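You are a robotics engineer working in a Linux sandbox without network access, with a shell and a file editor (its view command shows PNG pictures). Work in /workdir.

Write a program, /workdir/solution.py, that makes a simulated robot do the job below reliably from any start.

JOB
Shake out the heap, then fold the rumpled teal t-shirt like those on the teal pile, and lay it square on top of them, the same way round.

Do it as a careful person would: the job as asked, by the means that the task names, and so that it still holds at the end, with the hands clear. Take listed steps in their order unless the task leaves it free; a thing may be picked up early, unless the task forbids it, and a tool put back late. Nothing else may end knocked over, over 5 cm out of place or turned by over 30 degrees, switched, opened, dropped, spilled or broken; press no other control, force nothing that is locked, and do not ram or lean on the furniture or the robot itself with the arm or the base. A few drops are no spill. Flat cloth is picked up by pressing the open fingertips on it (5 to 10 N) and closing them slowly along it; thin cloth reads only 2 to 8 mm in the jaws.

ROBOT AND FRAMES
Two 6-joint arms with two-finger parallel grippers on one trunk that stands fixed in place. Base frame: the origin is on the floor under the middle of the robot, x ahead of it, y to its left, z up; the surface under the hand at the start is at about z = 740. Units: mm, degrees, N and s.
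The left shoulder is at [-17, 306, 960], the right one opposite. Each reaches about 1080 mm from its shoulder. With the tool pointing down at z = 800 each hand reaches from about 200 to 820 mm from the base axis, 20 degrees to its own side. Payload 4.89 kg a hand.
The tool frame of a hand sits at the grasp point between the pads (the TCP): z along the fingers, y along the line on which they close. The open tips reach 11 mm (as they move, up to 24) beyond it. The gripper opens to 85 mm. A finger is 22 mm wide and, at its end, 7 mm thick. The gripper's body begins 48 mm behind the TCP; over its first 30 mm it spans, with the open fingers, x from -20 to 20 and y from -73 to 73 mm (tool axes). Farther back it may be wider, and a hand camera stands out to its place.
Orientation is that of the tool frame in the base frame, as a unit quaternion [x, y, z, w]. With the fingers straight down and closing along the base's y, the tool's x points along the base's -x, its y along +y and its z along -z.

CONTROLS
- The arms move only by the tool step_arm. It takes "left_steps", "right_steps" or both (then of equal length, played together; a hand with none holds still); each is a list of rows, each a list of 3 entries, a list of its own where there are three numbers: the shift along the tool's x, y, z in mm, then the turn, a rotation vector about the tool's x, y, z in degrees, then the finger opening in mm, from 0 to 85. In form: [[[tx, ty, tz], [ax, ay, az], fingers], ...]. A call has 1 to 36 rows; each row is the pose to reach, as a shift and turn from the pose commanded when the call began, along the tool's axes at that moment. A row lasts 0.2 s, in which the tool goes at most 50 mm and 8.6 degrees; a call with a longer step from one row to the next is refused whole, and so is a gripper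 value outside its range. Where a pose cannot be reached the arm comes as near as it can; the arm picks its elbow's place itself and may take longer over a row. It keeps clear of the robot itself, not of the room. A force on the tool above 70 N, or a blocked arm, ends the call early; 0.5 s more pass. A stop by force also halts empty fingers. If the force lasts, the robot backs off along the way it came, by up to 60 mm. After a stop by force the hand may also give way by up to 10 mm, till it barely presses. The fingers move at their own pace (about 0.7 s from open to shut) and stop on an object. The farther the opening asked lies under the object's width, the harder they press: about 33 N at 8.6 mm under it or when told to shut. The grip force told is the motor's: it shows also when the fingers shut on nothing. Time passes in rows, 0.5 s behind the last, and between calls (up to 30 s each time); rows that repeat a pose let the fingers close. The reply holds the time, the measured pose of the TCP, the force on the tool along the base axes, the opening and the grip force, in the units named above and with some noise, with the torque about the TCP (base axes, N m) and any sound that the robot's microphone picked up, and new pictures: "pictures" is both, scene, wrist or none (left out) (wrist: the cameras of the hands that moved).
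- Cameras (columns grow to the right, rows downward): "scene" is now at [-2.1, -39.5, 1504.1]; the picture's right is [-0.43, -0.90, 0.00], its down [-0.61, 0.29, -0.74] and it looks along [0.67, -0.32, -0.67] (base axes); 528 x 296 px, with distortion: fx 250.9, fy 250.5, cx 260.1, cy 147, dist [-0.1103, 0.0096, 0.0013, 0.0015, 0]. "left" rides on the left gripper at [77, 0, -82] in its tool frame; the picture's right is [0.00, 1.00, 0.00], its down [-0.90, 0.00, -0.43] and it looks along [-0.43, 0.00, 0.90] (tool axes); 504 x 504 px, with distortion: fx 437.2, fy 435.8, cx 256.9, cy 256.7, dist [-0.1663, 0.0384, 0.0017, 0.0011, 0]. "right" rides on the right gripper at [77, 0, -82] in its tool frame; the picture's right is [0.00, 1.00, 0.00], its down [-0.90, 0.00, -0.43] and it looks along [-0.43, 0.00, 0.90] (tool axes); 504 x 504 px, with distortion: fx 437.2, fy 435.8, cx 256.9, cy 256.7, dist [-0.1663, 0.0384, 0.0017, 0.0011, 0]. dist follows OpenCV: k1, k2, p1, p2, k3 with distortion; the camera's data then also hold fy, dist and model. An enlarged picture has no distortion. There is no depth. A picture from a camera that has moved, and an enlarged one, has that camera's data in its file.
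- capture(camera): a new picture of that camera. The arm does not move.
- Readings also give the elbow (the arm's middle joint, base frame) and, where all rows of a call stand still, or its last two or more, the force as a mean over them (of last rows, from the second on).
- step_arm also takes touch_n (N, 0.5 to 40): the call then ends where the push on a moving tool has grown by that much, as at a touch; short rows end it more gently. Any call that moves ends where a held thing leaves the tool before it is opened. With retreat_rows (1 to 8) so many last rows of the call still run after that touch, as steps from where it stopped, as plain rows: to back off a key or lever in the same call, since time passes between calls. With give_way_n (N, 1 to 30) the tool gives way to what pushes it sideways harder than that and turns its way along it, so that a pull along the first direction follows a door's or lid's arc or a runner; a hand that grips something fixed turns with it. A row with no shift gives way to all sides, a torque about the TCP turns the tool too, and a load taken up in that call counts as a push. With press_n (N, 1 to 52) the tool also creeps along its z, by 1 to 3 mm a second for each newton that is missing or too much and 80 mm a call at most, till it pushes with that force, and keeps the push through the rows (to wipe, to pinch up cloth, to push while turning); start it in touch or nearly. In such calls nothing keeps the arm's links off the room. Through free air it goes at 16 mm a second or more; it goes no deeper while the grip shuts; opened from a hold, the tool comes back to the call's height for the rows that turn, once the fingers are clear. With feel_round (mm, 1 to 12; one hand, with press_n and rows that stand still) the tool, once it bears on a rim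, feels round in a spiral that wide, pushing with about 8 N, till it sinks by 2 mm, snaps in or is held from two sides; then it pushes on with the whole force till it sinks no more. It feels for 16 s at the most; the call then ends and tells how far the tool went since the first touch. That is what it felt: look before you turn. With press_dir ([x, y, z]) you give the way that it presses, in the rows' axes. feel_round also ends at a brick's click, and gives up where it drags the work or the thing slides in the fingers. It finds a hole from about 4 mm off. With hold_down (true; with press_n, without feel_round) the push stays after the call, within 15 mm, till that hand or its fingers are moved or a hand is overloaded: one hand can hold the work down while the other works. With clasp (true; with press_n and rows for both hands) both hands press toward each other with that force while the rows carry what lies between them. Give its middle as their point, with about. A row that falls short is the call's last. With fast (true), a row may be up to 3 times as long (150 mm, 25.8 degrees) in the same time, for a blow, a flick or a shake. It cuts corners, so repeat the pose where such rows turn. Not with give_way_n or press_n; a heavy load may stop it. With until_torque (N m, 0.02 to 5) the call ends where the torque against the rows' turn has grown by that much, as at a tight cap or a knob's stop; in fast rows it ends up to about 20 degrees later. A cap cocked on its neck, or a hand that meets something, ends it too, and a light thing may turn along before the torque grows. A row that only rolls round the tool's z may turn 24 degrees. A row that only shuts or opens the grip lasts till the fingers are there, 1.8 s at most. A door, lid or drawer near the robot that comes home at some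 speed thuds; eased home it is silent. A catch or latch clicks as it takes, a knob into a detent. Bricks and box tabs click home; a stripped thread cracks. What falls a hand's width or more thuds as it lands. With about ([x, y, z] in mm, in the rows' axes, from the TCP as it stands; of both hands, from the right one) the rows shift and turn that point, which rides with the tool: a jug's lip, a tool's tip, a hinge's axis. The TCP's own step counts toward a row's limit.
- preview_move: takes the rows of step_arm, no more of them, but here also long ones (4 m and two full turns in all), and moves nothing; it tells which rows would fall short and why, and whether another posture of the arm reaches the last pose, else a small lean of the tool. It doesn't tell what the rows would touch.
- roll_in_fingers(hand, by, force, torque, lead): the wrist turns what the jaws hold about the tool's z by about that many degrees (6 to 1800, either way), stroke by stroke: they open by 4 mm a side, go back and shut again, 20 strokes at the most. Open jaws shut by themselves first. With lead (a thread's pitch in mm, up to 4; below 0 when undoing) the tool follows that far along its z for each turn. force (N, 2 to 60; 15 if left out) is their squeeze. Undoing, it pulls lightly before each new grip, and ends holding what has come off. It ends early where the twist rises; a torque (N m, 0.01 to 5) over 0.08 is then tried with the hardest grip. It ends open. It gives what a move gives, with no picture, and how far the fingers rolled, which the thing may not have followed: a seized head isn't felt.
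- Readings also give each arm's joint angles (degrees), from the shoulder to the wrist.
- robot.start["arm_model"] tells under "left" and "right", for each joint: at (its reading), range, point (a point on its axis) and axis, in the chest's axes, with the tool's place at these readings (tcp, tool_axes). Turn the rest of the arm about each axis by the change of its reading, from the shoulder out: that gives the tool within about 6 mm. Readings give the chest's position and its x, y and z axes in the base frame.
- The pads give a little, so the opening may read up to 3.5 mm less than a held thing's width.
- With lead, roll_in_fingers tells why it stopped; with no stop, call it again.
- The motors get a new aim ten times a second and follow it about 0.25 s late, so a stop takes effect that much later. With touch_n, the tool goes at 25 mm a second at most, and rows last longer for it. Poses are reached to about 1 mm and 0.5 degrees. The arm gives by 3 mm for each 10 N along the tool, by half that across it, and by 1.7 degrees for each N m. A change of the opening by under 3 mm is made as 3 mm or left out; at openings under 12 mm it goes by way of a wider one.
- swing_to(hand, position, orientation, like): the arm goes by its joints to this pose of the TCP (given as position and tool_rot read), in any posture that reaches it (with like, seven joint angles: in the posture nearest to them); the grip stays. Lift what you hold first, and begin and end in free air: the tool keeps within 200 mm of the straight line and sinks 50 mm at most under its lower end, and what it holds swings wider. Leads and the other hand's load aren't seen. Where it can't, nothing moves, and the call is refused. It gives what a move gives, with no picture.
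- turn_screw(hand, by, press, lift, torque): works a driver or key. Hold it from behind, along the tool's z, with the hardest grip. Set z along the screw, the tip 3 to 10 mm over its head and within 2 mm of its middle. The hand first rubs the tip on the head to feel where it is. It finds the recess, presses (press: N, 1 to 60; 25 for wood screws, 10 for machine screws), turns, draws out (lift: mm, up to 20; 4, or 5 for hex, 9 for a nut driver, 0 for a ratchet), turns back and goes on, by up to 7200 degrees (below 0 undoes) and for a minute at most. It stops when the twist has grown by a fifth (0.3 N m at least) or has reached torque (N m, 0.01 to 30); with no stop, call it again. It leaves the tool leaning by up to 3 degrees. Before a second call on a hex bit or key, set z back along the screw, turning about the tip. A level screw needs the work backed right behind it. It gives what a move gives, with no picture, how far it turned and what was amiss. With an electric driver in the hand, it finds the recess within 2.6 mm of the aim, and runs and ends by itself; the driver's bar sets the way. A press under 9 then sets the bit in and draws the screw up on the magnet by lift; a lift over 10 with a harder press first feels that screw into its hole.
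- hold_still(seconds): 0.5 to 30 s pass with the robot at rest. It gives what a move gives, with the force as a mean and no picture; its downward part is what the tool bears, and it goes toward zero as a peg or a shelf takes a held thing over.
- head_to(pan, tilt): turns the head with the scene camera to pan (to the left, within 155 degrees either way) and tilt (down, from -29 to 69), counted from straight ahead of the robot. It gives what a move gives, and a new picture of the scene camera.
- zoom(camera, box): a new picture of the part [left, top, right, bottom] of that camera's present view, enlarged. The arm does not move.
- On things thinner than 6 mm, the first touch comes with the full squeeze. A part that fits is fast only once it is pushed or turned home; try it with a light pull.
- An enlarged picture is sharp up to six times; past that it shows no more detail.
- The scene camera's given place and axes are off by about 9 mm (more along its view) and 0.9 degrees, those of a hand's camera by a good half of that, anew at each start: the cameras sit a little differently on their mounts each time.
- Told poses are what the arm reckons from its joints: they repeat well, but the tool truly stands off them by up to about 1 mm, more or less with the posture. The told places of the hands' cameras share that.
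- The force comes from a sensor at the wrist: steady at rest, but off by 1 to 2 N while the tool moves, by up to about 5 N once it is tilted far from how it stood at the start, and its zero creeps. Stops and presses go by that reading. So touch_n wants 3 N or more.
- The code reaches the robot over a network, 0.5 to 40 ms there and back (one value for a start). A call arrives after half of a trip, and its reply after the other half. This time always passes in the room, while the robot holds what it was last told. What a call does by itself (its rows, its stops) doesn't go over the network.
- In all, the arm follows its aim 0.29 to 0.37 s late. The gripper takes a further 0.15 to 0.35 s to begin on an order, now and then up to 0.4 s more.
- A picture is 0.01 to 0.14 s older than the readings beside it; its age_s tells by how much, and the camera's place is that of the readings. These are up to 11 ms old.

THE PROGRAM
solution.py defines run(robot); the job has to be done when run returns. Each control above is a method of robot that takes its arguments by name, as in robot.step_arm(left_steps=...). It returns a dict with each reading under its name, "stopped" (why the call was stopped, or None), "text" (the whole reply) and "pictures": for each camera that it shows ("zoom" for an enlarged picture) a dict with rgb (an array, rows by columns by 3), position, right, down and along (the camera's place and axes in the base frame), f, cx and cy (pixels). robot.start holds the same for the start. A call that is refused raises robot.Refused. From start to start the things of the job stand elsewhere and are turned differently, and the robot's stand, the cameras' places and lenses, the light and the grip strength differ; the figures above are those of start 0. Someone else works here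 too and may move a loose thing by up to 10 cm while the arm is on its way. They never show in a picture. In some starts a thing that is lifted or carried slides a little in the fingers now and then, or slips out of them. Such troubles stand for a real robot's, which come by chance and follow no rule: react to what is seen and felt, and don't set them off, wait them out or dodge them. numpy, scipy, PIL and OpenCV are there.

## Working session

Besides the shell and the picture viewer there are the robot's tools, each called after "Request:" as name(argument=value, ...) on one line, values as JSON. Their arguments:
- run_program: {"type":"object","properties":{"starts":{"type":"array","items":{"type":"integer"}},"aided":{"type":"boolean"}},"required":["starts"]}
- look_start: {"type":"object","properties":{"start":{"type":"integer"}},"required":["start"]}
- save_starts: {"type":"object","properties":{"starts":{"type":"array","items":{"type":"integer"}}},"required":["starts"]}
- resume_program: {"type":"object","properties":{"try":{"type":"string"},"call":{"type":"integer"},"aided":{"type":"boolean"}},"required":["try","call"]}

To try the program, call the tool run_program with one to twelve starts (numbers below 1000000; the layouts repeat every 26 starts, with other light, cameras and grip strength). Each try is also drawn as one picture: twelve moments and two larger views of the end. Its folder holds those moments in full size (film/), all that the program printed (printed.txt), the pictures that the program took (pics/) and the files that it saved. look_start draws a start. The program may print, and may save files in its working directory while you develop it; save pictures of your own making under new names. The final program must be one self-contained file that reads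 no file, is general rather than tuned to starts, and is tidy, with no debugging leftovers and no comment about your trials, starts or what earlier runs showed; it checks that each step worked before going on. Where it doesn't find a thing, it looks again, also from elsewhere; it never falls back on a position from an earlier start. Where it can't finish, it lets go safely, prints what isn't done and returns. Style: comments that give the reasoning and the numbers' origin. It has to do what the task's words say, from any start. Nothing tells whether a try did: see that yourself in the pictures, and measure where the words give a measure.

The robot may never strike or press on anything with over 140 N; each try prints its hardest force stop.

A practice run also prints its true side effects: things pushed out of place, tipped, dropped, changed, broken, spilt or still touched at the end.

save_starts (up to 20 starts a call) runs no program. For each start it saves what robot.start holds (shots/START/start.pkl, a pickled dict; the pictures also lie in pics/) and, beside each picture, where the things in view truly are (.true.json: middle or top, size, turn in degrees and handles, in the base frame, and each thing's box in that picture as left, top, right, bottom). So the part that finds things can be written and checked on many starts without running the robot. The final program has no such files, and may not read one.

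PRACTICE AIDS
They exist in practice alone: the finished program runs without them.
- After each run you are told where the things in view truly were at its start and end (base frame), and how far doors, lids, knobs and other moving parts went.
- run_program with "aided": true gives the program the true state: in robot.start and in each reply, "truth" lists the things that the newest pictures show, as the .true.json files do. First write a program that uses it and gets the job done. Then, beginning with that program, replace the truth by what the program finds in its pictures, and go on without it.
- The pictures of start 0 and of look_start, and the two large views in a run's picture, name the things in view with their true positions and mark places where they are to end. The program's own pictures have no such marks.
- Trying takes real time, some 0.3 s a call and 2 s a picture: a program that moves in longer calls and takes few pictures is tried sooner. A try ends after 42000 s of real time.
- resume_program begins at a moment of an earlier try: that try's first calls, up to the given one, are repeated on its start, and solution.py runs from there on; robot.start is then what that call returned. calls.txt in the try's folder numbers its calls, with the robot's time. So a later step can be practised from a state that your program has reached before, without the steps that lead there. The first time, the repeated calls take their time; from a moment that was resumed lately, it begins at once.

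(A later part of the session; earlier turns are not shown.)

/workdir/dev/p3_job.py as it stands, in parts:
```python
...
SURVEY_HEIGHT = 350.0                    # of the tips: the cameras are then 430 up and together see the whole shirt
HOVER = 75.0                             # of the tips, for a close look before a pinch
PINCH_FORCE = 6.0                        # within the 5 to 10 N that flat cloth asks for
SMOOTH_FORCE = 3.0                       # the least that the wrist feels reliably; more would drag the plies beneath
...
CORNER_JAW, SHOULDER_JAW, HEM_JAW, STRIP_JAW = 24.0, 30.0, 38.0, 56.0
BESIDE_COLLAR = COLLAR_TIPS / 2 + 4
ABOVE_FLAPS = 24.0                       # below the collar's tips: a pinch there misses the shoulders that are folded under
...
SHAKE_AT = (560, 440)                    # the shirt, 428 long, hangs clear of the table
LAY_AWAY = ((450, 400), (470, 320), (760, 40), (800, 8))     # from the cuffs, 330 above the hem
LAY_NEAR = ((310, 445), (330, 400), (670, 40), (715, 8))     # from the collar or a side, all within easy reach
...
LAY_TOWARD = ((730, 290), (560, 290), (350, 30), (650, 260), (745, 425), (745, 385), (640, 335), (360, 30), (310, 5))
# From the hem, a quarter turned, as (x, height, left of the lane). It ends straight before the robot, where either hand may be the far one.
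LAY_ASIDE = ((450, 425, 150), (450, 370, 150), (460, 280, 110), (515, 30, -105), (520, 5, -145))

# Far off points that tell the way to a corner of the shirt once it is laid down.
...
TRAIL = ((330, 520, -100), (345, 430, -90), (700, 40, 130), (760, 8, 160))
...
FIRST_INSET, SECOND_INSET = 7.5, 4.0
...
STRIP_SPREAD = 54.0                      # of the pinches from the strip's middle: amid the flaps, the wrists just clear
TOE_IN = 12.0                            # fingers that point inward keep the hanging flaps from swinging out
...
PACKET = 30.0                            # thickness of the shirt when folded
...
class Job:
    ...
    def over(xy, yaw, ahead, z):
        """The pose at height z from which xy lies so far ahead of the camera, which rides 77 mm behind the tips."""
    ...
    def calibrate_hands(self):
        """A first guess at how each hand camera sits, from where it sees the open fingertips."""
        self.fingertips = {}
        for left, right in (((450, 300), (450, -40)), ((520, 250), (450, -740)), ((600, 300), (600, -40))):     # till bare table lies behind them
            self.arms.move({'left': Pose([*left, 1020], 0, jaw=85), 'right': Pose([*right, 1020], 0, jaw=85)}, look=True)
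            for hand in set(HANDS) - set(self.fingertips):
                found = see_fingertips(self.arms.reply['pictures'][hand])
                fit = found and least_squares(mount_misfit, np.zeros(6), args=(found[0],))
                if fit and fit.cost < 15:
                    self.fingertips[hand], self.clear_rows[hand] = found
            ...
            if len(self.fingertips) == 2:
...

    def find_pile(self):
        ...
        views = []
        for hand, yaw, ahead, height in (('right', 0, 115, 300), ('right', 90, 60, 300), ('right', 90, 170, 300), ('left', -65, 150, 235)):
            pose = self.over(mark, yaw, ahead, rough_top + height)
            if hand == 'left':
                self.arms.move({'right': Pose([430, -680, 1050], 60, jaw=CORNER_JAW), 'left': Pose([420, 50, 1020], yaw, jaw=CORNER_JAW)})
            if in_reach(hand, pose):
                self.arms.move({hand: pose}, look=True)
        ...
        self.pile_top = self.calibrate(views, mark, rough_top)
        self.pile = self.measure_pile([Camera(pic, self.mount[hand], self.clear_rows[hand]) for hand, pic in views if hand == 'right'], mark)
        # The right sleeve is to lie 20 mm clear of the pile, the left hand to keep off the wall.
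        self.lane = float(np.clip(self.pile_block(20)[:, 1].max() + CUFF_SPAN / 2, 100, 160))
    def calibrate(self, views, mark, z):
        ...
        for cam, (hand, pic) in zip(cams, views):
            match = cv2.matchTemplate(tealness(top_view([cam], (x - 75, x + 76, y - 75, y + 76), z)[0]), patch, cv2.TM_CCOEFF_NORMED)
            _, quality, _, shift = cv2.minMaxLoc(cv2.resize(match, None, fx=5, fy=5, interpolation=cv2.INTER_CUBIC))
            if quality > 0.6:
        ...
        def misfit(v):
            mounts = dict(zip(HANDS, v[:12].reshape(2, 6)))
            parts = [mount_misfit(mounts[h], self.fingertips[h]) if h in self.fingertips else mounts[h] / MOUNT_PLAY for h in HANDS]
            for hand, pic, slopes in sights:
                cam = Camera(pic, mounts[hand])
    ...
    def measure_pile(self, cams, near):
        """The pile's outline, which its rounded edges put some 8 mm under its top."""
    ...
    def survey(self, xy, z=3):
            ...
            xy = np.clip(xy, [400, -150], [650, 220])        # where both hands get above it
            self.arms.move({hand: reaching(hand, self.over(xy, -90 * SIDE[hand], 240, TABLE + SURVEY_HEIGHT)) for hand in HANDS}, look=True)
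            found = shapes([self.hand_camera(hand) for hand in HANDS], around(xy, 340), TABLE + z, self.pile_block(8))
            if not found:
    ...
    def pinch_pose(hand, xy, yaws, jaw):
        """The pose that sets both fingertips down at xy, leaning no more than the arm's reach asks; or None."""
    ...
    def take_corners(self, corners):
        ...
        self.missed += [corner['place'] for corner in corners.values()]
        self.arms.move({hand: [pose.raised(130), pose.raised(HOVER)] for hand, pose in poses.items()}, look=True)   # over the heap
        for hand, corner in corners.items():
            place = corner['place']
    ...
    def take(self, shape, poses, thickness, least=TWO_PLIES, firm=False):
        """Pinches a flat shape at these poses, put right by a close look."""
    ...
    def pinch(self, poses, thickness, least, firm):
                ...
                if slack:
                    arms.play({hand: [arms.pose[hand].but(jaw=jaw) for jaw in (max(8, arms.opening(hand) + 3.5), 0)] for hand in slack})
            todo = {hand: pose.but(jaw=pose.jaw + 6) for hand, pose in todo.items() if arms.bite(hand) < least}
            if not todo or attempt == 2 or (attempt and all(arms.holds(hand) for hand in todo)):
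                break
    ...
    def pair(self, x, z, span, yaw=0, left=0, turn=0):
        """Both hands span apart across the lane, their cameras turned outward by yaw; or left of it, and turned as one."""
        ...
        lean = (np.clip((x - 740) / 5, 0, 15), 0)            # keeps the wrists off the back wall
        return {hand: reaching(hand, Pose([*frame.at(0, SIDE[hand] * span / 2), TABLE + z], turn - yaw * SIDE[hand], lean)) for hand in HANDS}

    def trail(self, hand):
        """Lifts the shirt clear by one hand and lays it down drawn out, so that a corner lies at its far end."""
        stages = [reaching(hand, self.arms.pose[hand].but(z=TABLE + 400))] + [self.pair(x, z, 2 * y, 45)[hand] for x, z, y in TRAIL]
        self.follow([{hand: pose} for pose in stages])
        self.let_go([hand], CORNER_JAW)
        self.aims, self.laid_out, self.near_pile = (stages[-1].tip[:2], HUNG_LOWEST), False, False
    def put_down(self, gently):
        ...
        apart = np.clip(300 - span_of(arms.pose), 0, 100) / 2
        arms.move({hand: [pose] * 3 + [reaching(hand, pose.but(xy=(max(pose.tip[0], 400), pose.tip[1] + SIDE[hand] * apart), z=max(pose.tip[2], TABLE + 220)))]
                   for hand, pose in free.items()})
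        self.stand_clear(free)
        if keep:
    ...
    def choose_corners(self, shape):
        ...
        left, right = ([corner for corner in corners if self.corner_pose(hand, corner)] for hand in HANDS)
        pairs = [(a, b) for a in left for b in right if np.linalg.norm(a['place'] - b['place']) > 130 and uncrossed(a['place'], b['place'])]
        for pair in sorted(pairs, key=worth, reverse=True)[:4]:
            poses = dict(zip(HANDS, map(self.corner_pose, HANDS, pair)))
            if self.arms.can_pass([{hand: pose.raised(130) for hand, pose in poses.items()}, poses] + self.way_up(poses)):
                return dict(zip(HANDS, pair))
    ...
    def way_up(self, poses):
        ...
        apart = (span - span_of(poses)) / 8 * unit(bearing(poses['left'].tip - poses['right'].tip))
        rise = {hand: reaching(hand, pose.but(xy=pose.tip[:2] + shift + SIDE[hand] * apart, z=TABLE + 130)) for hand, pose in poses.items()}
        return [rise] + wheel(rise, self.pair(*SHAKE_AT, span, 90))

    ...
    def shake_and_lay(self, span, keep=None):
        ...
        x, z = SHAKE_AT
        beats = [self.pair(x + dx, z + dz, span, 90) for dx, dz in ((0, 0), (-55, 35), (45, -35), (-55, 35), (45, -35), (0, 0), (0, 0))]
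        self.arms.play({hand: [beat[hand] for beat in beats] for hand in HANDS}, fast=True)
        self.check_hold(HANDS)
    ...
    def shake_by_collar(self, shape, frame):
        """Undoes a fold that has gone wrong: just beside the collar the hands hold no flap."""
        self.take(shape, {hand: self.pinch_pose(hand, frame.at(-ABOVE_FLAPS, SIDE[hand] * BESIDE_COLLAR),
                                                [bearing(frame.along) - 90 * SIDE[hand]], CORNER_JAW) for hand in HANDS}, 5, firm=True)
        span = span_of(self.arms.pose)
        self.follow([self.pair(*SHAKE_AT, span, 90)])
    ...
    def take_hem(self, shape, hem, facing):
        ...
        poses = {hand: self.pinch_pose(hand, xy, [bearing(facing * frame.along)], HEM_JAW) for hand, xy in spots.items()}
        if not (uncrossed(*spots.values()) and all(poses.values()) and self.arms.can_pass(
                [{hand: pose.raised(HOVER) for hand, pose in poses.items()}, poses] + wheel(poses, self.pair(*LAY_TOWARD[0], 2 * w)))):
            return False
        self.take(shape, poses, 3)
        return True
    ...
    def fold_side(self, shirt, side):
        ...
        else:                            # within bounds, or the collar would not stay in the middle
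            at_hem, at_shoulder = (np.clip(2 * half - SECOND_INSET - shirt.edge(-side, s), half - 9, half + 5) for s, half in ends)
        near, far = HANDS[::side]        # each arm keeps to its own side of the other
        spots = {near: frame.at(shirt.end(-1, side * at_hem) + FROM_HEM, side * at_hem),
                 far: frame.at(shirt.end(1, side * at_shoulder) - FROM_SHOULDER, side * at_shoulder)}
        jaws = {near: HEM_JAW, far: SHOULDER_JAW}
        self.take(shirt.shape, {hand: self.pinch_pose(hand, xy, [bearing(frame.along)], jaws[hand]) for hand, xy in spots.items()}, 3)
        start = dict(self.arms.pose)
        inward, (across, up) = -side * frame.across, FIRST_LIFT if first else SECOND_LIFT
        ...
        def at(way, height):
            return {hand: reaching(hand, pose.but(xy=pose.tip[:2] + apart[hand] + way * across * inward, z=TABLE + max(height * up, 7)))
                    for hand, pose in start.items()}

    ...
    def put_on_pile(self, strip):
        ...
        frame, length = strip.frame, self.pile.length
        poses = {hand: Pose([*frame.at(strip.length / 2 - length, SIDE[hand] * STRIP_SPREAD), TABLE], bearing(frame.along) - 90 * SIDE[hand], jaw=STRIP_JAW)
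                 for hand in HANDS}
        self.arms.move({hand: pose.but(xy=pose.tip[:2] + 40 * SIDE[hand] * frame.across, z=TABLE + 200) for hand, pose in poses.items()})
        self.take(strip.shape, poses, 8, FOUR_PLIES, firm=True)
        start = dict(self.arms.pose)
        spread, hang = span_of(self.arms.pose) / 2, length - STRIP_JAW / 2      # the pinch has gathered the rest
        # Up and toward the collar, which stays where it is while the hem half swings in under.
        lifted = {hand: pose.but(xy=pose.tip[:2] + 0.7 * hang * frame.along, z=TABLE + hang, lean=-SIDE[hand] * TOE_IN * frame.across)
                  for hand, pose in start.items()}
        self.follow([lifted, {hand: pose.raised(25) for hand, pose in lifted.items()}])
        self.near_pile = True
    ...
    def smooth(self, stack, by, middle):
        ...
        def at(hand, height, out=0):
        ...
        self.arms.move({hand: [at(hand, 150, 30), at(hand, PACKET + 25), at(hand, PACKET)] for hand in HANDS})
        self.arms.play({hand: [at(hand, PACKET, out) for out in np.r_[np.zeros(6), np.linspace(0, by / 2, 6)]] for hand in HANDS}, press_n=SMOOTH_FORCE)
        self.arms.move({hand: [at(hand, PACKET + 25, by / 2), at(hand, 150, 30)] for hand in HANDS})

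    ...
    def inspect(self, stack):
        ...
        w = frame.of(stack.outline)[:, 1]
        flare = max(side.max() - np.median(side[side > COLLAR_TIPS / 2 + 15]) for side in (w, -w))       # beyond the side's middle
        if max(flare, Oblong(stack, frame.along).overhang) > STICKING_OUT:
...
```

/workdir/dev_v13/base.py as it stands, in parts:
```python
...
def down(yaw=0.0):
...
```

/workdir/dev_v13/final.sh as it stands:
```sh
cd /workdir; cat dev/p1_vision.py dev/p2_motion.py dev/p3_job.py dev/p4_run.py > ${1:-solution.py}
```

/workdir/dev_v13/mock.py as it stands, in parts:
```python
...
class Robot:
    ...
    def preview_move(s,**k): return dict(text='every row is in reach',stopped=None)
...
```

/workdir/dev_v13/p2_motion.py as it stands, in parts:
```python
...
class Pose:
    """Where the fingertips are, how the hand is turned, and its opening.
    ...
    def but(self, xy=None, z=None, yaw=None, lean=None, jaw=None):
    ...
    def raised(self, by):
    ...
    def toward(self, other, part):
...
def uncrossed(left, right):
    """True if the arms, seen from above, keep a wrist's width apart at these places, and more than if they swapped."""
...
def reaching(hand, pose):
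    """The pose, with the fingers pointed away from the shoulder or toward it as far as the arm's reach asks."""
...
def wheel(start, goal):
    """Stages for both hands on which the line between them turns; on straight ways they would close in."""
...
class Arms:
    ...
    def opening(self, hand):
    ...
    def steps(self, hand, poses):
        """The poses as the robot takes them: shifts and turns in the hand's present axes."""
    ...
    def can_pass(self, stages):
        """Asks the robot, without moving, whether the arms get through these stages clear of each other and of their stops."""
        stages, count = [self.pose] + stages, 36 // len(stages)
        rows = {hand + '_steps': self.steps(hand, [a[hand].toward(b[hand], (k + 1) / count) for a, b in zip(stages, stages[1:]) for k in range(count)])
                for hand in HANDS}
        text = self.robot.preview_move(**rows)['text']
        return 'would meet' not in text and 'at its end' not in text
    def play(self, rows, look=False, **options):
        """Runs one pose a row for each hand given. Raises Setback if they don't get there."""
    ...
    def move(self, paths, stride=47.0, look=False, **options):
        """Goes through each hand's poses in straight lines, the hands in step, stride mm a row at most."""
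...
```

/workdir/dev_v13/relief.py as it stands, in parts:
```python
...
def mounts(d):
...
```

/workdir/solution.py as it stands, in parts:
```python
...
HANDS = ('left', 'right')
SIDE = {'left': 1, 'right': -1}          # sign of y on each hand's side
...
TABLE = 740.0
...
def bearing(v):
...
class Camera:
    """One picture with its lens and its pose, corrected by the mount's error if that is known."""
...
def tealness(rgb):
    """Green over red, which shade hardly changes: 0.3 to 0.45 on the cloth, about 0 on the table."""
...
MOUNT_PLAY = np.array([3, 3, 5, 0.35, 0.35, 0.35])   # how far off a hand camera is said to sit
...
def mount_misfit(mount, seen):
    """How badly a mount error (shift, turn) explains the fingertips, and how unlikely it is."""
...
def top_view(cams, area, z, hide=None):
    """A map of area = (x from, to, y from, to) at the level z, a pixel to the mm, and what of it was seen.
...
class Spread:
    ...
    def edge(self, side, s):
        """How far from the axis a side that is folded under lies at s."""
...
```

```bash
cd /workdir && python3 - <<'EOF'
def sub(path, old, new):
    s=open(path).read(); assert s.count(old)==1,(path,old,s.count(old)); open(path,'w').write(s.replace(old,new))
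p2,p3='dev/p2_motion.py','dev/p3_job.py'
sub(p2,'''        rows = {hand + '_steps': self.steps(hand, [a[hand].toward(b[hand], (k + 1) / count) for a, b in zip(stages, stages[1:]) for k in range(count)])
                for hand in HANDS}
''','''        way = [(a, b, (k + 1) / count) for a, b in zip(stages, stages[1:]) for k in range(count)]
        rows = {hand + '_steps': self.steps(hand, [a[hand].toward(b[hand], part) for a, b, part in way]) for hand in HANDS}
''')
sub(p3,'''# From the hem, a quarter turned, as (x, height, left of the lane). It ends straight before the robot, where either hand may be the far one.
''','''# From the hem, a quarter turned, as (x, height, left of the lane). It ends straight before the robot,
# where either hand may be the far one.
''')
sub(p3,'''        for left, right in (((450, 300), (450, -40)), ((520, 250), (450, -740)), ((600, 300), (600, -40))):     # till bare table lies behind them
''','''        # One pair of places after another, till bare table lies behind the fingers.
        for left, right in (((450, 300), (450, -40)), ((520, 250), (450, -740)), ((600, 300), (600, -40))):
''')
sub(p3,'''        for hand, yaw, ahead, height in (('right', 0, 115, 300), ('right', 90, 60, 300), ('right', 90, 170, 300), ('left', -65, 150, 235)):
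''','''        for hand, yaw, ahead, height in PILE_VIEWS:
''')
sub(p3,'''HOVER = 75.0 ''','''# Looks at the pile's print, as (hand, yaw, how far ahead of the camera, height of the tips). Two from the
# same side, 110 mm apart, give its height; the left arm only just reaches over, so it looks from lower down.
PILE_VIEWS = (('right', 0, 115, 300), ('right', 90, 60, 300), ('right', 90, 170, 300), ('left', -65, 150, 235))
HOVER = 75.0 ''')
sub(p3,'''                self.arms.move({'right': Pose([430, -680, 1050], 60, jaw=CORNER_JAW), 'left': Pose([420, 50, 1020], yaw, jaw=CORNER_JAW)})
''','''                self.arms.move({'right': Pose([430, -680, 1050], 60, jaw=CORNER_JAW),        # out of its way
                                'left': Pose([420, 50, 1020], yaw, jaw=CORNER_JAW)})
''')
sub(p3,'''        self.pile = self.measure_pile([Camera(pic, self.mount[hand], self.clear_rows[hand]) for hand, pic in views if hand == 'right'], mark)
''','''        cams = [Camera(pic, self.mount[hand], self.clear_rows[hand]) for hand, pic in views if hand == 'right']
        self.pile = self.measure_pile(cams, mark)
''')
sub(p3,'''            match = cv2.matchTemplate(tealness(top_view([cam], (x - 75, x + 76, y - 75, y + 76), z)[0]), patch, cv2.TM_CCOEFF_NORMED)
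''','''            view = tealness(top_view([cam], (x - 75, x + 76, y - 75, y + 76), z)[0])
            match = cv2.matchTemplate(view, patch, cv2.TM_CCOEFF_NORMED)
''')
sub(p3,'''            parts = [mount_misfit(mounts[h], self.fingertips[h]) if h in self.fingertips else mounts[h] / MOUNT_PLAY for h in HANDS]
''','''            parts = [mount_misfit(mount, self.fingertips[hand]) if hand in self.fingertips else mount / MOUNT_PLAY
                     for hand, mount in mounts.items()]
''')
sub(p3,'''            self.arms.move({hand: reaching(hand, self.over(xy, -90 * SIDE[hand], 240, TABLE + SURVEY_HEIGHT)) for hand in HANDS}, look=True)
''','''            views = {hand: reaching(hand, self.over(xy, -90 * SIDE[hand], 240, TABLE + SURVEY_HEIGHT)) for hand in HANDS}
            self.arms.move(views, look=True)
''')
sub(p3,'''        self.arms.move({hand: [pose.raised(130), pose.raised(HOVER)] for hand, pose in poses.items()}, look=True)   # over the heap
''','''        self.arms.move({hand: [pose.raised(OVER_HEAP), pose.raised(HOVER)] for hand, pose in poses.items()}, look=True)
''')
sub(p3,'''PINCH_FORCE = 6.0 ''','''OVER_HEAP = 130.0                        # of the tips on their way there: twice the heap's height
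PINCH_FORCE = 6.0 ''')
sub(p3,"can_pass([{hand: pose.raised(130) for","can_pass([{hand: pose.raised(OVER_HEAP) for")
sub(p3,'''                    arms.play({hand: [arms.pose[hand].but(jaw=jaw) for jaw in (max(8, arms.opening(hand) + 3.5), 0)] for hand in slack})
''','''                    arms.play({hand: [arms.pose[hand].but(jaw=jaw) for jaw in (max(8, arms.opening(hand) + 3.5), 0)]
                               for hand in slack})
''')
sub(p3,'''        return {hand: reaching(hand, Pose([*frame.at(0, SIDE[hand] * span / 2), TABLE + z], turn - yaw * SIDE[hand], lean)) for hand in HANDS}
''','''        return {hand: reaching(hand, Pose([*frame.at(0, SIDE[hand] * span / 2), TABLE + z], turn - yaw * SIDE[hand], lean))
                for hand in HANDS}
''')
sub(p3,'''        stages = [reaching(hand, self.arms.pose[hand].but(z=TABLE + 400))] + [self.pair(x, z, 2 * y, 45)[hand] for x, z, y in TRAIL]
''','''        stages = [reaching(hand, self.arms.pose[hand].but(z=TABLE + 400))]
        stages += [self.pair(x, z, 2 * y, 45)[hand] for x, z, y in TRAIL]
''')
sub(p3,'''        arms.move({hand: [pose] * 3 + [reaching(hand, pose.but(xy=(max(pose.tip[0], 400), pose.tip[1] + SIDE[hand] * apart), z=max(pose.tip[2], TABLE + 220)))]
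                   for hand, pose in free.items()})
''','''        clear = {hand: pose.but(xy=(max(pose.tip[0], 400), pose.tip[1] + SIDE[hand] * apart), z=max(pose.tip[2], TABLE + 220))
                 for hand, pose in free.items()}
        arms.move({hand: [pose] * 3 + [reaching(hand, clear[hand])] for hand, pose in free.items()})
''')
sub(p3,'''        pairs = [(a, b) for a in left for b in right if np.linalg.norm(a['place'] - b['place']) > 130 and uncrossed(a['place'], b['place'])]
''','''        pairs = [(a, b) for a in left for b in right
                 if np.linalg.norm(a['place'] - b['place']) > 130 and uncrossed(a['place'], b['place'])]
''')
sub(p3,'''        rise = {hand: reaching(hand, pose.but(xy=pose.tip[:2] + shift + SIDE[hand] * apart, z=TABLE + 130)) for hand, pose in poses.items()}
''','''        rise = {hand: reaching(hand, pose.but(xy=pose.tip[:2] + shift + SIDE[hand] * apart, z=TABLE + OVER_HEAP))
                for hand, pose in poses.items()}
''')
sub(p3,'''        beats = [self.pair(x + dx, z + dz, span, 90) for dx, dz in ((0, 0), (-55, 35), (45, -35), (-55, 35), (45, -35), (0, 0), (0, 0))]
''','''        beats = [self.pair(x + dx, z + dz, span, 90) for dx, dz in BEATS]
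''')
sub(p3,'''LAY_AWAY = (''','''BEATS = ((0, 0), (-55, 35), (45, -35), (-55, 35), (45, -35), (0, 0), (0, 0))     # about there; 122 mm fit a fast row
LAY_AWAY = (''')
sub(p3,'''        self.take(shape, {hand: self.pinch_pose(hand, frame.at(-ABOVE_FLAPS, SIDE[hand] * BESIDE_COLLAR),
                                                [bearing(frame.along) - 90 * SIDE[hand]], CORNER_JAW) for hand in HANDS}, 5, firm=True)
''','''        poses = {hand: self.pinch_pose(hand, frame.at(-ABOVE_FLAPS, SIDE[hand] * BESIDE_COLLAR),
                                       [bearing(frame.along) - 90 * SIDE[hand]], CORNER_JAW) for hand in HANDS}
        self.take(shape, poses, 5, firm=True)
''')
sub(p3,'''        if not (uncrossed(*spots.values()) and all(poses.values()) and self.arms.can_pass(
                [{hand: pose.raised(HOVER) for hand, pose in poses.items()}, poses] + wheel(poses, self.pair(*LAY_TOWARD[0], 2 * w)))):
            return False
''','''        if not uncrossed(*spots.values()) or None in poses.values():
            return False
        above = {hand: pose.raised(HOVER) for hand, pose in poses.items()}
        if not self.arms.can_pass([above, poses] + wheel(poses, self.pair(*LAY_TOWARD[0], 2 * w))):
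            return False
''')
sub(p3,'''            at_hem, at_shoulder = (np.clip(2 * half - SECOND_INSET - shirt.edge(-side, s), half - 9, half + 5) for s, half in ends)
''','''            at_hem, at_shoulder = (np.clip(2 * half - SECOND_INSET - shirt.edge(-side, s), half - 9, half + 5)
                                   for s, half in ends)
''')
sub(p3,'''        self.take(shirt.shape, {hand: self.pinch_pose(hand, xy, [bearing(frame.along)], jaws[hand]) for hand, xy in spots.items()}, 3)
''','''        poses = {hand: self.pinch_pose(hand, xy, [bearing(frame.along)], jaws[hand]) for hand, xy in spots.items()}
        self.take(shirt.shape, poses, 3)
''')
sub(p3,'''            return {hand: reaching(hand, pose.but(xy=pose.tip[:2] + apart[hand] + way * across * inward, z=TABLE + max(height * up, 7)))
''','''            z = TABLE + max(height * up, 7)
            return {hand: reaching(hand, pose.but(xy=pose.tip[:2] + apart[hand] + way * across * inward, z=z))
''')
sub(p3,'''        poses = {hand: Pose([*frame.at(strip.length / 2 - length, SIDE[hand] * STRIP_SPREAD), TABLE], bearing(frame.along) - 90 * SIDE[hand], jaw=STRIP_JAW)
                 for hand in HANDS}
        self.arms.move({hand: pose.but(xy=pose.tip[:2] + 40 * SIDE[hand] * frame.across, z=TABLE + 200) for hand, pose in poses.items()})
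''','''        poses = {hand: Pose([*frame.at(strip.length / 2 - length, SIDE[hand] * STRIP_SPREAD), TABLE],
                            bearing(frame.along) - 90 * SIDE[hand], jaw=STRIP_JAW) for hand in HANDS}
        self.arms.move({hand: pose.but(xy=pose.tip[:2] + 40 * SIDE[hand] * frame.across, z=TABLE + 200)
                        for hand, pose in poses.items()})
''')
sub(p3,'''        lifted = {hand: pose.but(xy=pose.tip[:2] + 0.7 * hang * frame.along, z=TABLE + hang, lean=-SIDE[hand] * TOE_IN * frame.across)
                  for hand, pose in start.items()}
''','''        lifted = {hand: pose.but(xy=pose.tip[:2] + 0.7 * hang * frame.along, z=TABLE + hang,
                                 lean=-SIDE[hand] * TOE_IN * frame.across) for hand, pose in start.items()}
''')
sub(p3,'''        self.arms.play({hand: [at(hand, PACKET, out) for out in np.r_[np.zeros(6), np.linspace(0, by / 2, 6)]] for hand in HANDS}, press_n=SMOOTH_FORCE)
''','''        stroke = np.r_[np.zeros(6), np.linspace(0, by / 2, 6)]           # the first rows let the push build up
        self.arms.play({hand: [at(hand, PACKET, out) for out in stroke] for hand in HANDS}, press_n=SMOOTH_FORCE)
''')
sub(p3,'''for side in (w, -w))       # beyond the side's middle''','''for side in (w, -w))     # beyond the side's middle''')
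EOF
sh dev/final.sh; awk 'length>130' solution.py | wc -l; wc -l solution.py; sed -n 1,60p dev/mock.py
```

```text
0
1307 solution.py
"""Kinematic stand-in for the robot with a scripted flat shirt: only to catch coding errors."""
import sys,os,pickle,json,numpy as np,cv2,importlib.util
from scipy.spatial.transform import Rotation as Rot
sp=importlib.util.spec_from_file_location('sol',sys.argv[1]); S=importlib.util.module_from_spec(sp); sp.loader.exec_module(S)
class Refused(Exception): pass
half=[(0,160),(255,160),(250,205),(325,240),(385,130),(408,60),(428,50)]
FLAT=np.array(half+[(s,-w) for s,w in half[::-1]],float)
HEAP=np.array([(36,-123),(101,-70),(85,-50),(100,-20),(110,20),(90,55),(42,77),(-60,106),(-72,75),(-95,64),(-85,40),(-100,10),(-72,-30),(-55,-80),(-27,-98),(5,-92)],float)
class Robot:
    Refused=Refused
    def __init__(s,k):
        s.start=pickle.load(open(f'/workdir/shots/{k}/start.pkl','rb')); s.t=0; s.n=0
        T=json.load(open(f'/workdir/shots/{k}/pics/000_scene.true.json'))['things']
        s.start['truth']=T; s.pile=T[1]; c=np.array(T[0]['centre'][:2]); th=S.bearing(np.array(T[0]['neck'][:2])-c)+22
        s.poly=c+HEAP@Rot.from_euler('z',th,degrees=True).as_matrix()[:2,:2].T
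        s.p={h:np.array(s.start[h+'_position']) for h in S.HANDS}; s.r={h:Rot.from_quat(s.start[h+'_tool_rot']) for h in S.HANDS}; s.j={h:85 for h in S.HANDS}
        s.stage=0; s.empty=set()
        s.fing={h:s.start['pictures'][h]['rgb'] for h in S.HANDS}
    def render(s,c,hand=None):
        H,W=(504,504) if hand else (296,528)
        im=np.full((H,W,3),(135,130,132),np.uint8); cam=S.Camera(dict(c,rgb=im))
        def fill(P,z,col):
            P=np.concatenate([np.linspace(a,b,30) for a,b in zip(P,np.roll(P,-1,0))]); u,v=cam.pixels(np.c_[P,np.full(len(P),z)]); ok=u!=-9
            if ok.sum()>3: cv2.fillPoly(im,[(np.c_[u,v][ok]*16).astype(np.int32)],col,cv2.LINE_AA,4)
        if s.poly is not None: fill(s.poly,743,(40,105,110))
        if s.poly is not None and s.stage>1: fill(np.array([(560,s.y-55),(585,s.y-55),(585,s.y+55),(560,s.y+55)]),743,(200,195,170))
        f=S.Frame(s.pile['centre'][:2],S.unit(s.pile['yaw']+90))
        fill(np.array([f.at(*q) for q in [(-114,-94),(88,-94),(114,-50),(114,50),(88,94),(-114,94)]]),788,(40,105,110))
        for q in ([(-62,-55),(-50,-55),(-50,55),(-62,55)],[(-35,-10),(15,-25),(15,25),(-35,10)]): fill(np.array([f.at(*x) for x in q]),788,(200,195,170))
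        if hand:
            for x in ([(60,335),(88,335),(100,385),(50,503),(0,503),(0,420)],[(454,335),(426,335),(414,385),(464,503),(503,503),(503,420)]): cv2.fillPoly(im,[np.array(x)],(20,20,20))
        return dict(c,rgb=im)
    def hcam(s,h):
        r=s.r[h]; return s.render(dict(position=s.p[h]+r.apply([77,0,-82]),right=r.apply([0,1,0]),down=r.apply([-.903,0,-.43]),along=r.apply([-.43,0,.903]),f=437.2,fy=435.8,cx=256.9,cy=256.7,dist=[-.1663,.0384,.0017,.0011,0]),h)
    def rep(s,pics={}):
        d=dict(t=s.t,stopped=None,text='',pictures=pics)
        for h in S.HANDS: d.update({h+'_position':s.p[h].tolist(),h+'_tool_rot':s.r[h].as_quat().tolist(),h+'_opening':max(0 if h in s.empty else 4,s.j[h]),h+'_ft_force':[0,0,0],h+'_grasp_force':30})
        return d
    def head_to(s,pan,tilt): return s.rep()
    def hold_still(s,seconds): return s.rep()
    def preview_move(s,**k): return dict(text='every row is in reach',stopped=None)
    def capture(s,camera): return s.rep({camera:s.hcam(camera) if camera!='scene' else s.zoom('scene',[0,0,528,296])['pictures']['zoom']})
    def zoom(s,camera,box):
        k=528/(box[2]-box[0])*.95
        return s.rep({'zoom':s.render(dict(position=[-4,0,1492],right=[0,-1,0],down=[-.766,0,-.643],along=[.643,0,-.766],f=251*k,cx=264+(260-(box[0]+box[2])/2)*k,cy=148+(147-(box[1]+box[3])/2)*k))})
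    def release(s):
        s.stage+=1; y=(s.p['left'][1]+s.p['right'][1])/2
        if s.stage==1: s.poly=np.array([(465,y+160),(465,y-160),(690,y-160),(700,y-205),(745,y-255),(750,y-160),(750,y+160),(745,y+255),(700,y+205),(690,y+160)])
        if s.stage==2: s.y=y; s.poly=np.c_[283+FLAT[:,0],y+FLAT[:,1]]
        if s.stage in (3,4):
            if y>s.y: s.poly[:,1]=np.minimum(s.poly[:,1],s.y+94)
            else: s.poly[:,1]=np.maximum(s.poly[:,1],s.y-94)
        if s.stage==5: s.poly=None
        if s.stage==6: s.poly=np.array([(400,y-90),(630,y-90),(650,y-53),(630,y),(650,y+53),(630,y+90),(400,y+90)])
        if s.stage==7: s.stage=1; s.release()
    def step_arm(s,pictures=None,fast=False,touch_n=None,press_n=None,**k):
        rel=False; st=None
        for h in S.HANDS:
            rows=k.get(h+'_steps')
            if not rows: continue
```

```bash
cd /workdir && sed -n 60,90p dev/mock.py; cat > /tmp/eq.py <<'EOF'
import sys,hashlib,json
src=open('/workdir/dev/mock.py').read()
src=src.replace("class Robot:","H=hashlib.md5();N=[0]\nclass Robot:",1)
src=src.replace("        rel=False; st=None\n","        rel=False; st=None; H.update(repr((pictures,fast,touch_n,press_n,sorted(k.items()))).encode()); N[0]+=1\n",1)
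src=src.replace("def preview_move(s,**k): return","def preview_move(s,**k): H.update(repr(sorted(k.items())).encode()); return",1)
exec(src); print('HASH',N[0],H.hexdigest())
EOF
for k in 6 11 3 20; do for f in /tmp/before_tidy.py solution.py; do (timeout 280 python3 /tmp/eq.py $f $k 2>&1 | tail -1 | sed "s|^|$k $f |") & done; done; wait
```

```text
            if not rows: continue
            assert len(rows)<=36; json.dumps(rows)
            if touch_n and len(rows)>3: rows=rows[:len(rows)*2//3]; st='force changed by as much as was asked'
            p0,r0=s.p[h],s.r[h]
            if len(rows)==9 and rows[0][2]==30 and rows[-1][2]==0: s.empty.add(h)
            if press_n: s.empty=set()
            for t,a,j in rows:
                p,r=p0+r0.apply(t),r0*Rot.from_rotvec(a,degrees=True); m=3 if fast else 1
                assert np.linalg.norm(p-s.p[h])<=50*m and np.degrees((s.r[h].inv()*r).magnitude())<=8.6*m and 0<=j<=85,(h,np.linalg.norm(p-s.p[h]),np.degrees((s.r[h].inv()*r).magnitude()))
                rel|=s.j[h]==0 and j>0; s.p[h],s.r[h],s.j[h]=p,r,j
                z=r.apply([0,0,1]); lean=np.degrees(np.arccos(np.clip(-z[2],-1,1)))*S.unit(S.bearing(z)); P=S.Pose(p+24*z,0,lean)
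                e=S.wrist_point(h,P)
                if np.linalg.norm(e-S.SHOULDER[h])>815 or e[1]>528 or np.hypot(*(p-242*z-S.SHOULDER[h])[:2])<245: print('   MOCK reach/wall',h,p.round(),np.linalg.norm(e-S.SHOULDER[h]).round(),e.round())
            n=len(rows)
        s.t+=.2*n+.5
        if rel and not s.empty: s.release()
        r=s.rep({h:s.hcam(h) for h in S.HANDS if pictures and k.get(h+'_steps')}); r['stopped']=st
        return r
os.makedirs('/tmp/mock',exist_ok=True); os.chdir('/tmp/mock')
for k in sys.argv[2:]:
    sp.loader.exec_module(S); S.run(Robot(int(k)))
20 /tmp/before_tidy.py HASH 127 5318d5bca1661ae355fe584ebb116662
6 solution.py HASH 128 0069ce22a1a5b2187844584fcc56005e
11 /tmp/before_tidy.py HASH 129 d5341c4709d4d9231a79f6c5634cfcbd
6 /tmp/before_tidy.py HASH 128 0069ce22a1a5b2187844584fcc56005e
3 solution.py HASH 127 5b9136c58b172370cdcc1f8cf76fd62d
3 /tmp/before_tidy.py HASH 127 5b9136c58b172370cdcc1f8cf76fd62d
11 solution.py HASH 129 d5341c4709d4d9231a79f6c5634cfcbd
20 solution.py HASH 127 5318d5bca1661ae355fe584ebb116662
```

Request:
run_program(starts=[278,279,280,281,282,283,284,285,286,287,288,293])

```text
start 278: the program ran to its end; ended at 154 s after 59 calls; force stops 0; side effects: none; picture: runs/041_start278/film.png
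truly, at the start (base frame, mm): teal t-shirt middle [739.0, -353.0, 772.0], its own corners (two of the hem, then the upper outer ends) [[665.0, -325.0, 741.0], [735.0, -347.0, 741.0], [745.0, -463.0, 741.0], [721.0, -260.0, 741.0]], the middle of its top edge [807.0, -408.0, 745.0], 21% lying open; folded teal t-shirt middle [401.0, -341.0, 777.0], turned -105.0 degrees; folded teal t-shirt middle [397.0, -349.0, 756.0], turned -108.0 degrees; shirt board middle [399.0, -345.0, 743.0], turned -107.0 degrees
truly, at the end (base frame, mm): teal t-shirt middle [391.0, -341.0, 802.0], its own corners (two of the hem, then the upper outer ends) [[486.0, -359.0, 806.0], [472.0, -415.0, 798.0], [432.0, -310.0, 804.0], [427.0, -385.0, 802.0]], the middle of its top edge [496.0, -369.0, 806.0], 26% lying open; folded teal t-shirt middle [401.0, -341.0, 777.0], turned -105.0 degrees; folded teal t-shirt middle [397.0, -349.0, 756.0], turned -108.0 degrees; shirt board middle [399.0, -345.0, 743.0], turned -107.0 degrees
The shirt lies folded on the pile.

start 279: the program ran to its end; ended at 172 s after 60 calls; force stops 0; side effects: none; picture: runs/041_start279/film.png
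truly, at the start (base frame, mm): teal t-shirt middle [683.0, -470.0, 772.0], its own corners (two of the hem, then the upper outer ends) [[608.0, -495.0, 741.0], [676.0, -469.0, 741.0], [757.0, -553.0, 741.0], [610.0, -410.0, 741.0]], the middle of its top edge [770.0, -470.0, 745.0], 21% lying open; folded teal t-shirt middle [413.0, -359.0, 777.0], turned -95.0 degrees; folded teal t-shirt middle [411.0, -373.0, 756.0], turned -98.0 degrees; shirt board middle [411.0, -364.0, 743.0], turned -97.0 degrees
truly, at the end (base frame, mm): teal t-shirt middle [401.0, -356.0, 802.0], its own corners (two of the hem, then the upper outer ends) [[493.0, -341.0, 797.0], [477.0, -380.0, 800.0], [444.0, -311.0, 809.0], [440.0, -396.0, 807.0]], the middle of its top edge [511.0, -357.0, 789.0], 27% lying open; folded teal t-shirt middle [413.0, -359.0, 777.0], turned -95.0 degrees; folded teal t-shirt middle [411.0, -373.0, 756.0], turned -98.0 degrees; shirt board middle [411.0, -364.0, 743.0], turned -97.0 degrees
The shirt lies folded on the pile.

start 280: the program ran to its end; ended at 166 s after 60 calls; force stops 0; side effects: none; picture: runs/041_start280/film.png
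truly, at the start (base frame, mm): teal t-shirt middle [685.0, -469.0, 772.0], its own corners (two of the hem, then the upper outer ends) [[608.0, -449.0, 741.0], [679.0, -464.0, 741.0], [702.0, -578.0, 741.0], [656.0, -379.0, 741.0]], the middle of its top edge [758.0, -517.0, 745.0], 20% lying open; folded teal t-shirt middle [425.0, -297.0, 777.0], turned -105.0 degrees; folded teal t-shirt middle [421.0, -306.0, 756.0], turned -108.0 degrees; shirt board middle [422.0, -302.0, 743.0], turned -106.0 degrees
truly, at the end (base frame, mm): teal t-shirt middle [414.0, -301.0, 801.0], its own corners (two of the hem, then the upper outer ends) [[496.0, -302.0, 798.0], [490.0, -372.0, 799.0], [458.0, -276.0, 811.0], [464.0, -320.0, 796.0]], the middle of its top edge [521.0, -341.0, 789.0], 28% lying open; folded teal t-shirt middle [425.0, -297.0, 777.0], turned -105.0 degrees; folded teal t-shirt middle [420.0, -306.0, 756.0], turned -108.0 degrees; shirt board middle [422.0, -302.0, 743.0], turned -106.0 degrees
The shirt lies folded on the pile.

start 281: the program ran to its end; ended at 157 s after 59 calls; force stops 0; side effects: none; picture: runs/041_start281/film.png
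truly, at the start (base frame, mm): teal t-shirt middle [694.0, -348.0, 772.0], its own corners (two of the hem, then the upper outer ends) [[617.0, -328.0, 741.0], [688.0, -343.0, 741.0], [710.0, -457.0, 741.0], [665.0, -258.0, 741.0]], the middle of its top edge [766.0, -396.0, 745.0], 20% lying open; folded teal t-shirt middle [411.0, -257.0, 777.0], turned -73.0 degrees; folded teal t-shirt middle [413.0, -261.0, 756.0], turned -75.0 degrees; shirt board middle [411.0, -262.0, 743.0], turned -74.0 degrees
truly, at the end (base frame, mm): teal t-shirt middle [403.0, -261.0, 801.0], its own corners (two of the hem, then the upper outer ends) [[483.0, -230.0, 798.0], [491.0, -257.0, 804.0], [440.0, -203.0, 803.0], [451.0, -267.0, 806.0]], the middle of its top edge [507.0, -231.0, 789.0], 27% lying open; folded teal t-shirt middle [411.0, -257.0, 777.0], turned -73.0 degrees; folded teal t-shirt middle [413.0, -261.0, 756.0], turned -75.0 degrees; shirt board middle [411.0, -262.0, 743.0], turned -74.0 degrees
The shirt lies folded on the pile.

start 282: the program ran to its end; ended at 173 s after 60 calls; force stops 0; side effects: none; picture: runs/041_start282/film.png
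truly, at the start (base frame, mm): teal t-shirt middle [745.0, -386.0, 772.0], its own corners (two of the hem, then the upper outer ends) [[669.0, -364.0, 741.0], [740.0, -381.0, 741.0], [759.0, -496.0, 741.0], [719.0, -295.0, 741.0]], the middle of its top edge [816.0, -436.0, 745.0], 20% lying open; folded teal t-shirt middle [419.0, -339.0, 777.0], turned -72.0 degrees; folded teal t-shirt middle [421.0, -344.0, 756.0], turned -74.0 degrees; shirt board middle [419.0, -344.0, 743.0], turned -73.0 degrees
truly, at the end (base frame, mm): teal t-shirt middle [414.0, -344.0, 801.0], its own corners (two of the hem, then the upper outer ends) [[499.0, -287.0, 797.0], [505.0, -338.0, 801.0], [448.0, -289.0, 804.0], [434.0, -357.0, 803.0]], the middle of its top edge [517.0, -305.0, 790.0], 27% lying open; folded teal t-shirt middle [419.0, -339.0, 777.0], turned -72.0 degrees; folded teal t-shirt middle [421.0, -344.0, 756.0], turned -74.0 degrees; shirt board middle [419.0, -344.0, 743.0], turned -73.0 degrees
The shirt lies folded on the pile.

start 283: the program ran to its end; ended at 164 s after 59 calls; force stops 0; side effects: none; picture: runs/041_start283/film.png
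truly, at the start (base frame, mm): teal t-shirt middle [725.0, -441.0, 772.0], its own corners (two of the hem, then the upper outer ends) [[649.0, -465.0, 741.0], [717.0, -440.0, 741.0], [796.0, -525.0, 741.0], [653.0, -380.0, 741.0]], the middle of its top edge [812.0, -444.0, 745.0], 21% lying open; folded teal t-shirt middle [429.0, -313.0, 777.0], turned -94.0 degrees; folded teal t-shirt middle [427.0, -325.0, 756.0], turned -97.0 degrees; shirt board middle [427.0, -318.0, 743.0], turned -95.0 degrees
truly, at the end (base frame, mm): teal t-shirt middle [420.0, -312.0, 802.0], its own corners (two of the hem, then the upper outer ends) [[508.0, -298.0, 798.0], [501.0, -330.0, 810.0], [467.0, -270.0, 810.0], [475.0, -304.0, 799.0]], the middle of its top edge [531.0, -328.0, 793.0], 28% lying open; folded teal t-shirt middle [429.0, -313.0, 777.0], turned -94.0 degrees; folded teal t-shirt middle [427.0, -325.0, 756.0], turned -97.0 degrees; shirt board middle [427.0, -318.0, 743.0], turned -95.0 degrees
The shirt lies folded on the pile.

start 284: the program ran to its end; ended at 162 s after 59 calls; force stops 0; side effects: none; picture: runs/041_start284/film.png
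truly, at the start (base frame, mm): teal t-shirt middle [688.0, -357.0, 772.0], its own corners (two of the hem, then the upper outer ends) [[610.0, -372.0, 741.0], [681.0, -355.0, 741.0], [749.0, -449.0, 741.0], [624.0, -288.0, 741.0]], the middle of its top edge [774.0, -370.0, 745.0], 20% lying open; folded teal t-shirt middle [419.0, -280.0, 777.0], turned -102.0 degrees; folded teal t-shirt middle [415.0, -292.0, 756.0], turned -104.0 degrees; shirt board middle [416.0, -285.0, 743.0], turned -103.0 degrees
truly, at the end (base frame, mm): teal t-shirt middle [406.0, -283.0, 801.0], its own corners (two of the hem, then the upper outer ends) [[495.0, -297.0, 801.0], [483.0, -333.0, 799.0], [446.0, -264.0, 812.0], [442.0, -320.0, 796.0]], the middle of its top edge [517.0, -301.0, 796.0], 27% lying open; folded teal t-shirt middle [419.0, -280.0, 777.0], turned -102.0 degrees; folded teal t-shirt middle [415.0, -292.0, 756.0], turned -104.0 degrees; shirt board middle [416.0, -285.0, 743.0], turned -103.0 degrees
The shirt lies folded on the pile.

start 285: the program ran to its end; ended at 162 s after 58 calls; force stops 0; side effects: none; picture: runs/041_start285/film.png
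truly, at the start (base frame, mm): teal t-shirt middle [670.0, -466.0, 772.0], its own corners (two of the hem, then the upper outer ends) [[591.0, -455.0, 741.0], [664.0, -461.0, 741.0], [700.0, -572.0, 741.0], [630.0, -380.0, 741.0]], the middle of its top edge [748.0, -503.0, 745.0], 20% lying open; folded teal t-shirt middle [393.0, -358.0, 777.0], turned -73.0 degrees; folded teal t-shirt middle [395.0, -361.0, 756.0], turned -76.0 degrees; shirt board middle [393.0, -363.0, 743.0], turned -75.0 degrees
truly, at the end (base frame, mm): teal t-shirt middle [378.0, -366.0, 804.0], its own corners (two of the hem, then the upper outer ends) [[471.0, -323.0, 794.0], [468.0, -370.0, 808.0], [409.0, -321.0, 803.0], [404.0, -387.0, 812.0]], the middle of its top edge [483.0, -329.0, 790.0], 25% lying open; folded teal t-shirt middle [393.0, -358.0, 777.0], turned -73.0 degrees; folded teal t-shirt middle [395.0, -361.0, 756.0], turned -76.0 degrees; shirt board middle [393.0, -363.0, 743.0], turned -75.0 degrees
The shirt lies folded on the pile.

start 286: the program ran to its end; ended at 167 s after 60 calls; force stops 0; side effects: none; picture: runs/041_start286/film.png
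truly, at the start (base frame, mm): teal t-shirt middle [752.0, -382.0, 772.0], its own corners (two of the hem, then the upper outer ends) [[673.0, -377.0, 741.0], [746.0, -378.0, 741.0], [789.0, -486.0, 741.0], [707.0, -299.0, 741.0]], the middle of its top edge [833.0, -415.0, 745.0], 20% lying open; folded teal t-shirt middle [401.0, -273.0, 777.0], turned -85.0 degrees; folded teal t-shirt middle [403.0, -279.0, 756.0], turned -88.0 degrees; shirt board middle [400.0, -278.0, 743.0], turned -87.0 degrees
truly, at the end (base frame, mm): teal t-shirt middle [390.0, -272.0, 802.0], its own corners (two of the hem, then the upper outer ends) [[479.0, -226.0, 798.0], [484.0, -291.0, 802.0], [430.0, -262.0, 793.0], [409.0, -242.0, 802.0]], the middle of its top edge [498.0, -266.0, 789.0], 28% lying open; folded teal t-shirt middle [401.0, -273.0, 777.0], turned -85.0 degrees; folded teal t-shirt middle [403.0, -279.0, 756.0], turned -88.0 degrees; shirt board middle [400.0, -278.0, 743.0], turned -87.0 degrees
The shirt lies folded on the pile.

start 287: the program ran to its end; ended at 181 s after 65 calls; force stops 0; side effects: none; picture: runs/041_start287/film.png
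truly, at the start (base frame, mm): teal t-shirt middle [669.0, -367.0, 772.0], its own corners (two of the hem, then the upper outer ends) [[590.0, -372.0, 741.0], [662.0, -363.0, 741.0], [719.0, -465.0, 741.0], [613.0, -290.0, 741.0]], the middle of its top edge [753.0, -389.0, 745.0], 21% lying open; folded teal t-shirt middle [423.0, -274.0, 777.0], turned -110.0 degrees; folded teal t-shirt middle [418.0, -279.0, 756.0], turned -113.0 degrees; shirt board middle [420.0, -278.0, 743.0], turned -111.0 degrees
truly, at the end (base frame, mm): teal t-shirt middle [413.0, -272.0, 802.0], its own corners (two of the hem, then the upper outer ends) [[509.0, -284.0, 799.0], [489.0, -340.0, 798.0], [483.0, -260.0, 807.0], [442.0, -300.0, 797.0]], the middle of its top edge [524.0, -293.0, 793.0], 28% lying open; folded teal t-shirt middle [423.0, -274.0, 777.0], turned -110.0 degrees; folded teal t-shirt middle [418.0, -279.0, 756.0], turned -113.0 degrees; shirt board middle [420.0, -278.0, 743.0], turned -111.0 degrees
The shirt lies folded on the pile.

start 288: the program ran to its end; ended at 178 s after 64 calls; force stops 0; side effects: none; picture: runs/041_start288/film.png
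truly, at the start (base frame, mm): teal t-shirt middle [672.0, -384.0, 772.0], its own corners (two of the hem, then the upper outer ends) [[593.0, -375.0, 741.0], [666.0, -380.0, 741.0], [703.0, -490.0, 741.0], [631.0, -299.0, 741.0]], the middle of its top edge [750.0, -422.0, 745.0], 21% lying open; folded teal t-shirt middle [413.0, -309.0, 777.0], turned -83.0 degrees; folded teal t-shirt middle [415.0, -313.0, 756.0], turned -86.0 degrees; shirt board middle [412.0, -314.0, 743.0], turned -85.0 degrees
truly, at the end (base frame, mm): teal t-shirt middle [404.0, -309.0, 800.0], its own corners (two of the hem, then the upper outer ends) [[492.0, -267.0, 798.0], [498.0, -327.0, 798.0], [445.0, -264.0, 801.0], [438.0, -308.0, 799.0]], the middle of its top edge [516.0, -297.0, 789.0], 27% lying open; folded teal t-shirt middle [413.0, -309.0, 777.0], turned -83.0 degrees; folded teal t-shirt middle [415.0, -313.0, 756.0], turned -86.0 degrees; shirt board middle [412.0, -314.0, 743.0], turned -85.0 degrees
The shirt lies folded on the pile.

start 293: the program ran to its end; ended at 172 s after 60 calls; force stops 0; side effects: none; picture: runs/041_start293/film.png
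truly, at the start (base frame, mm): teal t-shirt middle [651.0, -469.0, 772.0], its own corners (two of the hem, then the upper outer ends) [[572.0, -476.0, 741.0], [644.0, -465.0, 741.0], [703.0, -565.0, 741.0], [593.0, -394.0, 741.0]], the middle of its top edge [735.0, -488.0, 745.0], 21% lying open; folded teal t-shirt middle [372.0, -327.0, 777.0], turned -96.0 degrees; folded teal t-shirt middle [370.0, -341.0, 756.0], turned -99.0 degrees; shirt board middle [370.0, -332.0, 743.0], turned -97.0 degrees
truly, at the end (base frame, mm): teal t-shirt middle [353.0, -330.0, 802.0], its own corners (two of the hem, then the upper outer ends) [[453.0, -323.0, 799.0], [437.0, -358.0, 802.0], [407.0, -284.0, 801.0], [366.0, -343.0, 806.0]], the middle of its top edge [462.0, -345.0, 794.0], 27% lying open; folded teal t-shirt middle [372.0, -327.0, 777.0], turned -96.0 degrees; folded teal t-shirt middle [369.0, -341.0, 756.0], turned -99.0 degrees; shirt board middle [370.0, -332.0, 743.0], turned -97.0 degrees
The shirt lies folded on the pile.
```

```bash
cd /workdir && cp solution.py /workdir/final_run041.py && ls runs/041_start278 runs/041_start278/pics runs/041_start278/film | head -90; cat runs/041_start278/pics/$(ls runs/041_start278/pics | grep json | tail -1); for d in runs/041_start*; do echo $d $(cat $d/printed.txt | tr '\n' ' ' | cut -c1-200); done; tail -12 runs/041_start287/calls.txt | cut -c1-140
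```

```text
runs/041_start278:
calls.txt
film
film.png
pics
printed.txt
solution.py

runs/041_start278/film:
00_0s.png
01_13s.png
02_25s.png
03_32s.png
04_46s.png
05_58s.png
06_84s.png
07_96s.png
08_109s.png
09_125s.png
10_144s.png
11_154s.png

runs/041_start278/pics:
000_left.json
000_left.png
000_right.json
000_right.png
000_scene.json
000_scene.png
001_left.json
001_left.png
001_right.json
001_right.png
002_left.json
002_left.png
002_right.json
002_right.png
005_scene.json
005_scene.png
006_zoom.json
006_zoom.png
007_right.json
007_right.png
008_right.json
008_right.png
010_right.json
010_right.png
012_left.json
012_left.png
017_scene.json
017_scene.png
018_zoom.json
018_zoom.png
019_left.json
019_left.png
019_right.json
019_right.png
021_left.json
021_left.png
021_right.json
021_right.png
033_left.json
033_left.png
033_right.json
033_right.png
035_left.json
035_left.png
035_right.json
035_right.png
044_left.json
044_left.png
044_right.json
044_right.png
045_left.json
045_left.png
045_right.json
045_right.png
054_left.json
054_left.png
054_right.json
054_right.png
055_left.json
055_left.png
055_right.json
055_right.png
063_left.json
063_left.png
063_right.json
063_right.png
064_left.json
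{"position": [399.2, -341.0, 1228.4], "right": [-0.9653, 0.2609, 0.0006], "down": [0.2548, 0.9425, 0.2165], "along": [0.0559, 0.2093, -0.9763], "f": 437.2, "cx": 256.9, "cy": 256.7, "fy": 435.8, "dist": [-0.1663, 0.0384, 0.0017, 0.0011, 0], "model": "radial", "age_s": 0.092}runs/041_start278 The shirt lies folded on the pile.
runs/041_start279 The shirt lies folded on the pile.
runs/041_start280 The shirt lies folded on the pile.
runs/041_start281 The shirt lies folded on the pile.
runs/041_start282 The shirt lies folded on the pile.
runs/041_start283 The shirt lies folded on the pile.
runs/041_start284 The shirt lies folded on the pile.
runs/041_start285 The shirt lies folded on the pile.
runs/041_start286 The shirt lies folded on the pile.
runs/041_start287 The shirt lies folded on the pile.
runs/041_start288 The shirt lies folded on the pile.
runs/041_start293 The shirt lies folded on the pile.
54 151.0 s step_arm
55 152.8 s step_arm
56 156.4 s step_arm
57 160.6 s step_arm
58 163.4 s step_arm
59 166.7 s step_arm
60 169.8 s step_arm
61 172.9 s step_arm
62 174.4 s step_arm
63 176.8 s step_arm
64 178.7 s step_arm
65 181.1 s step_arm
```

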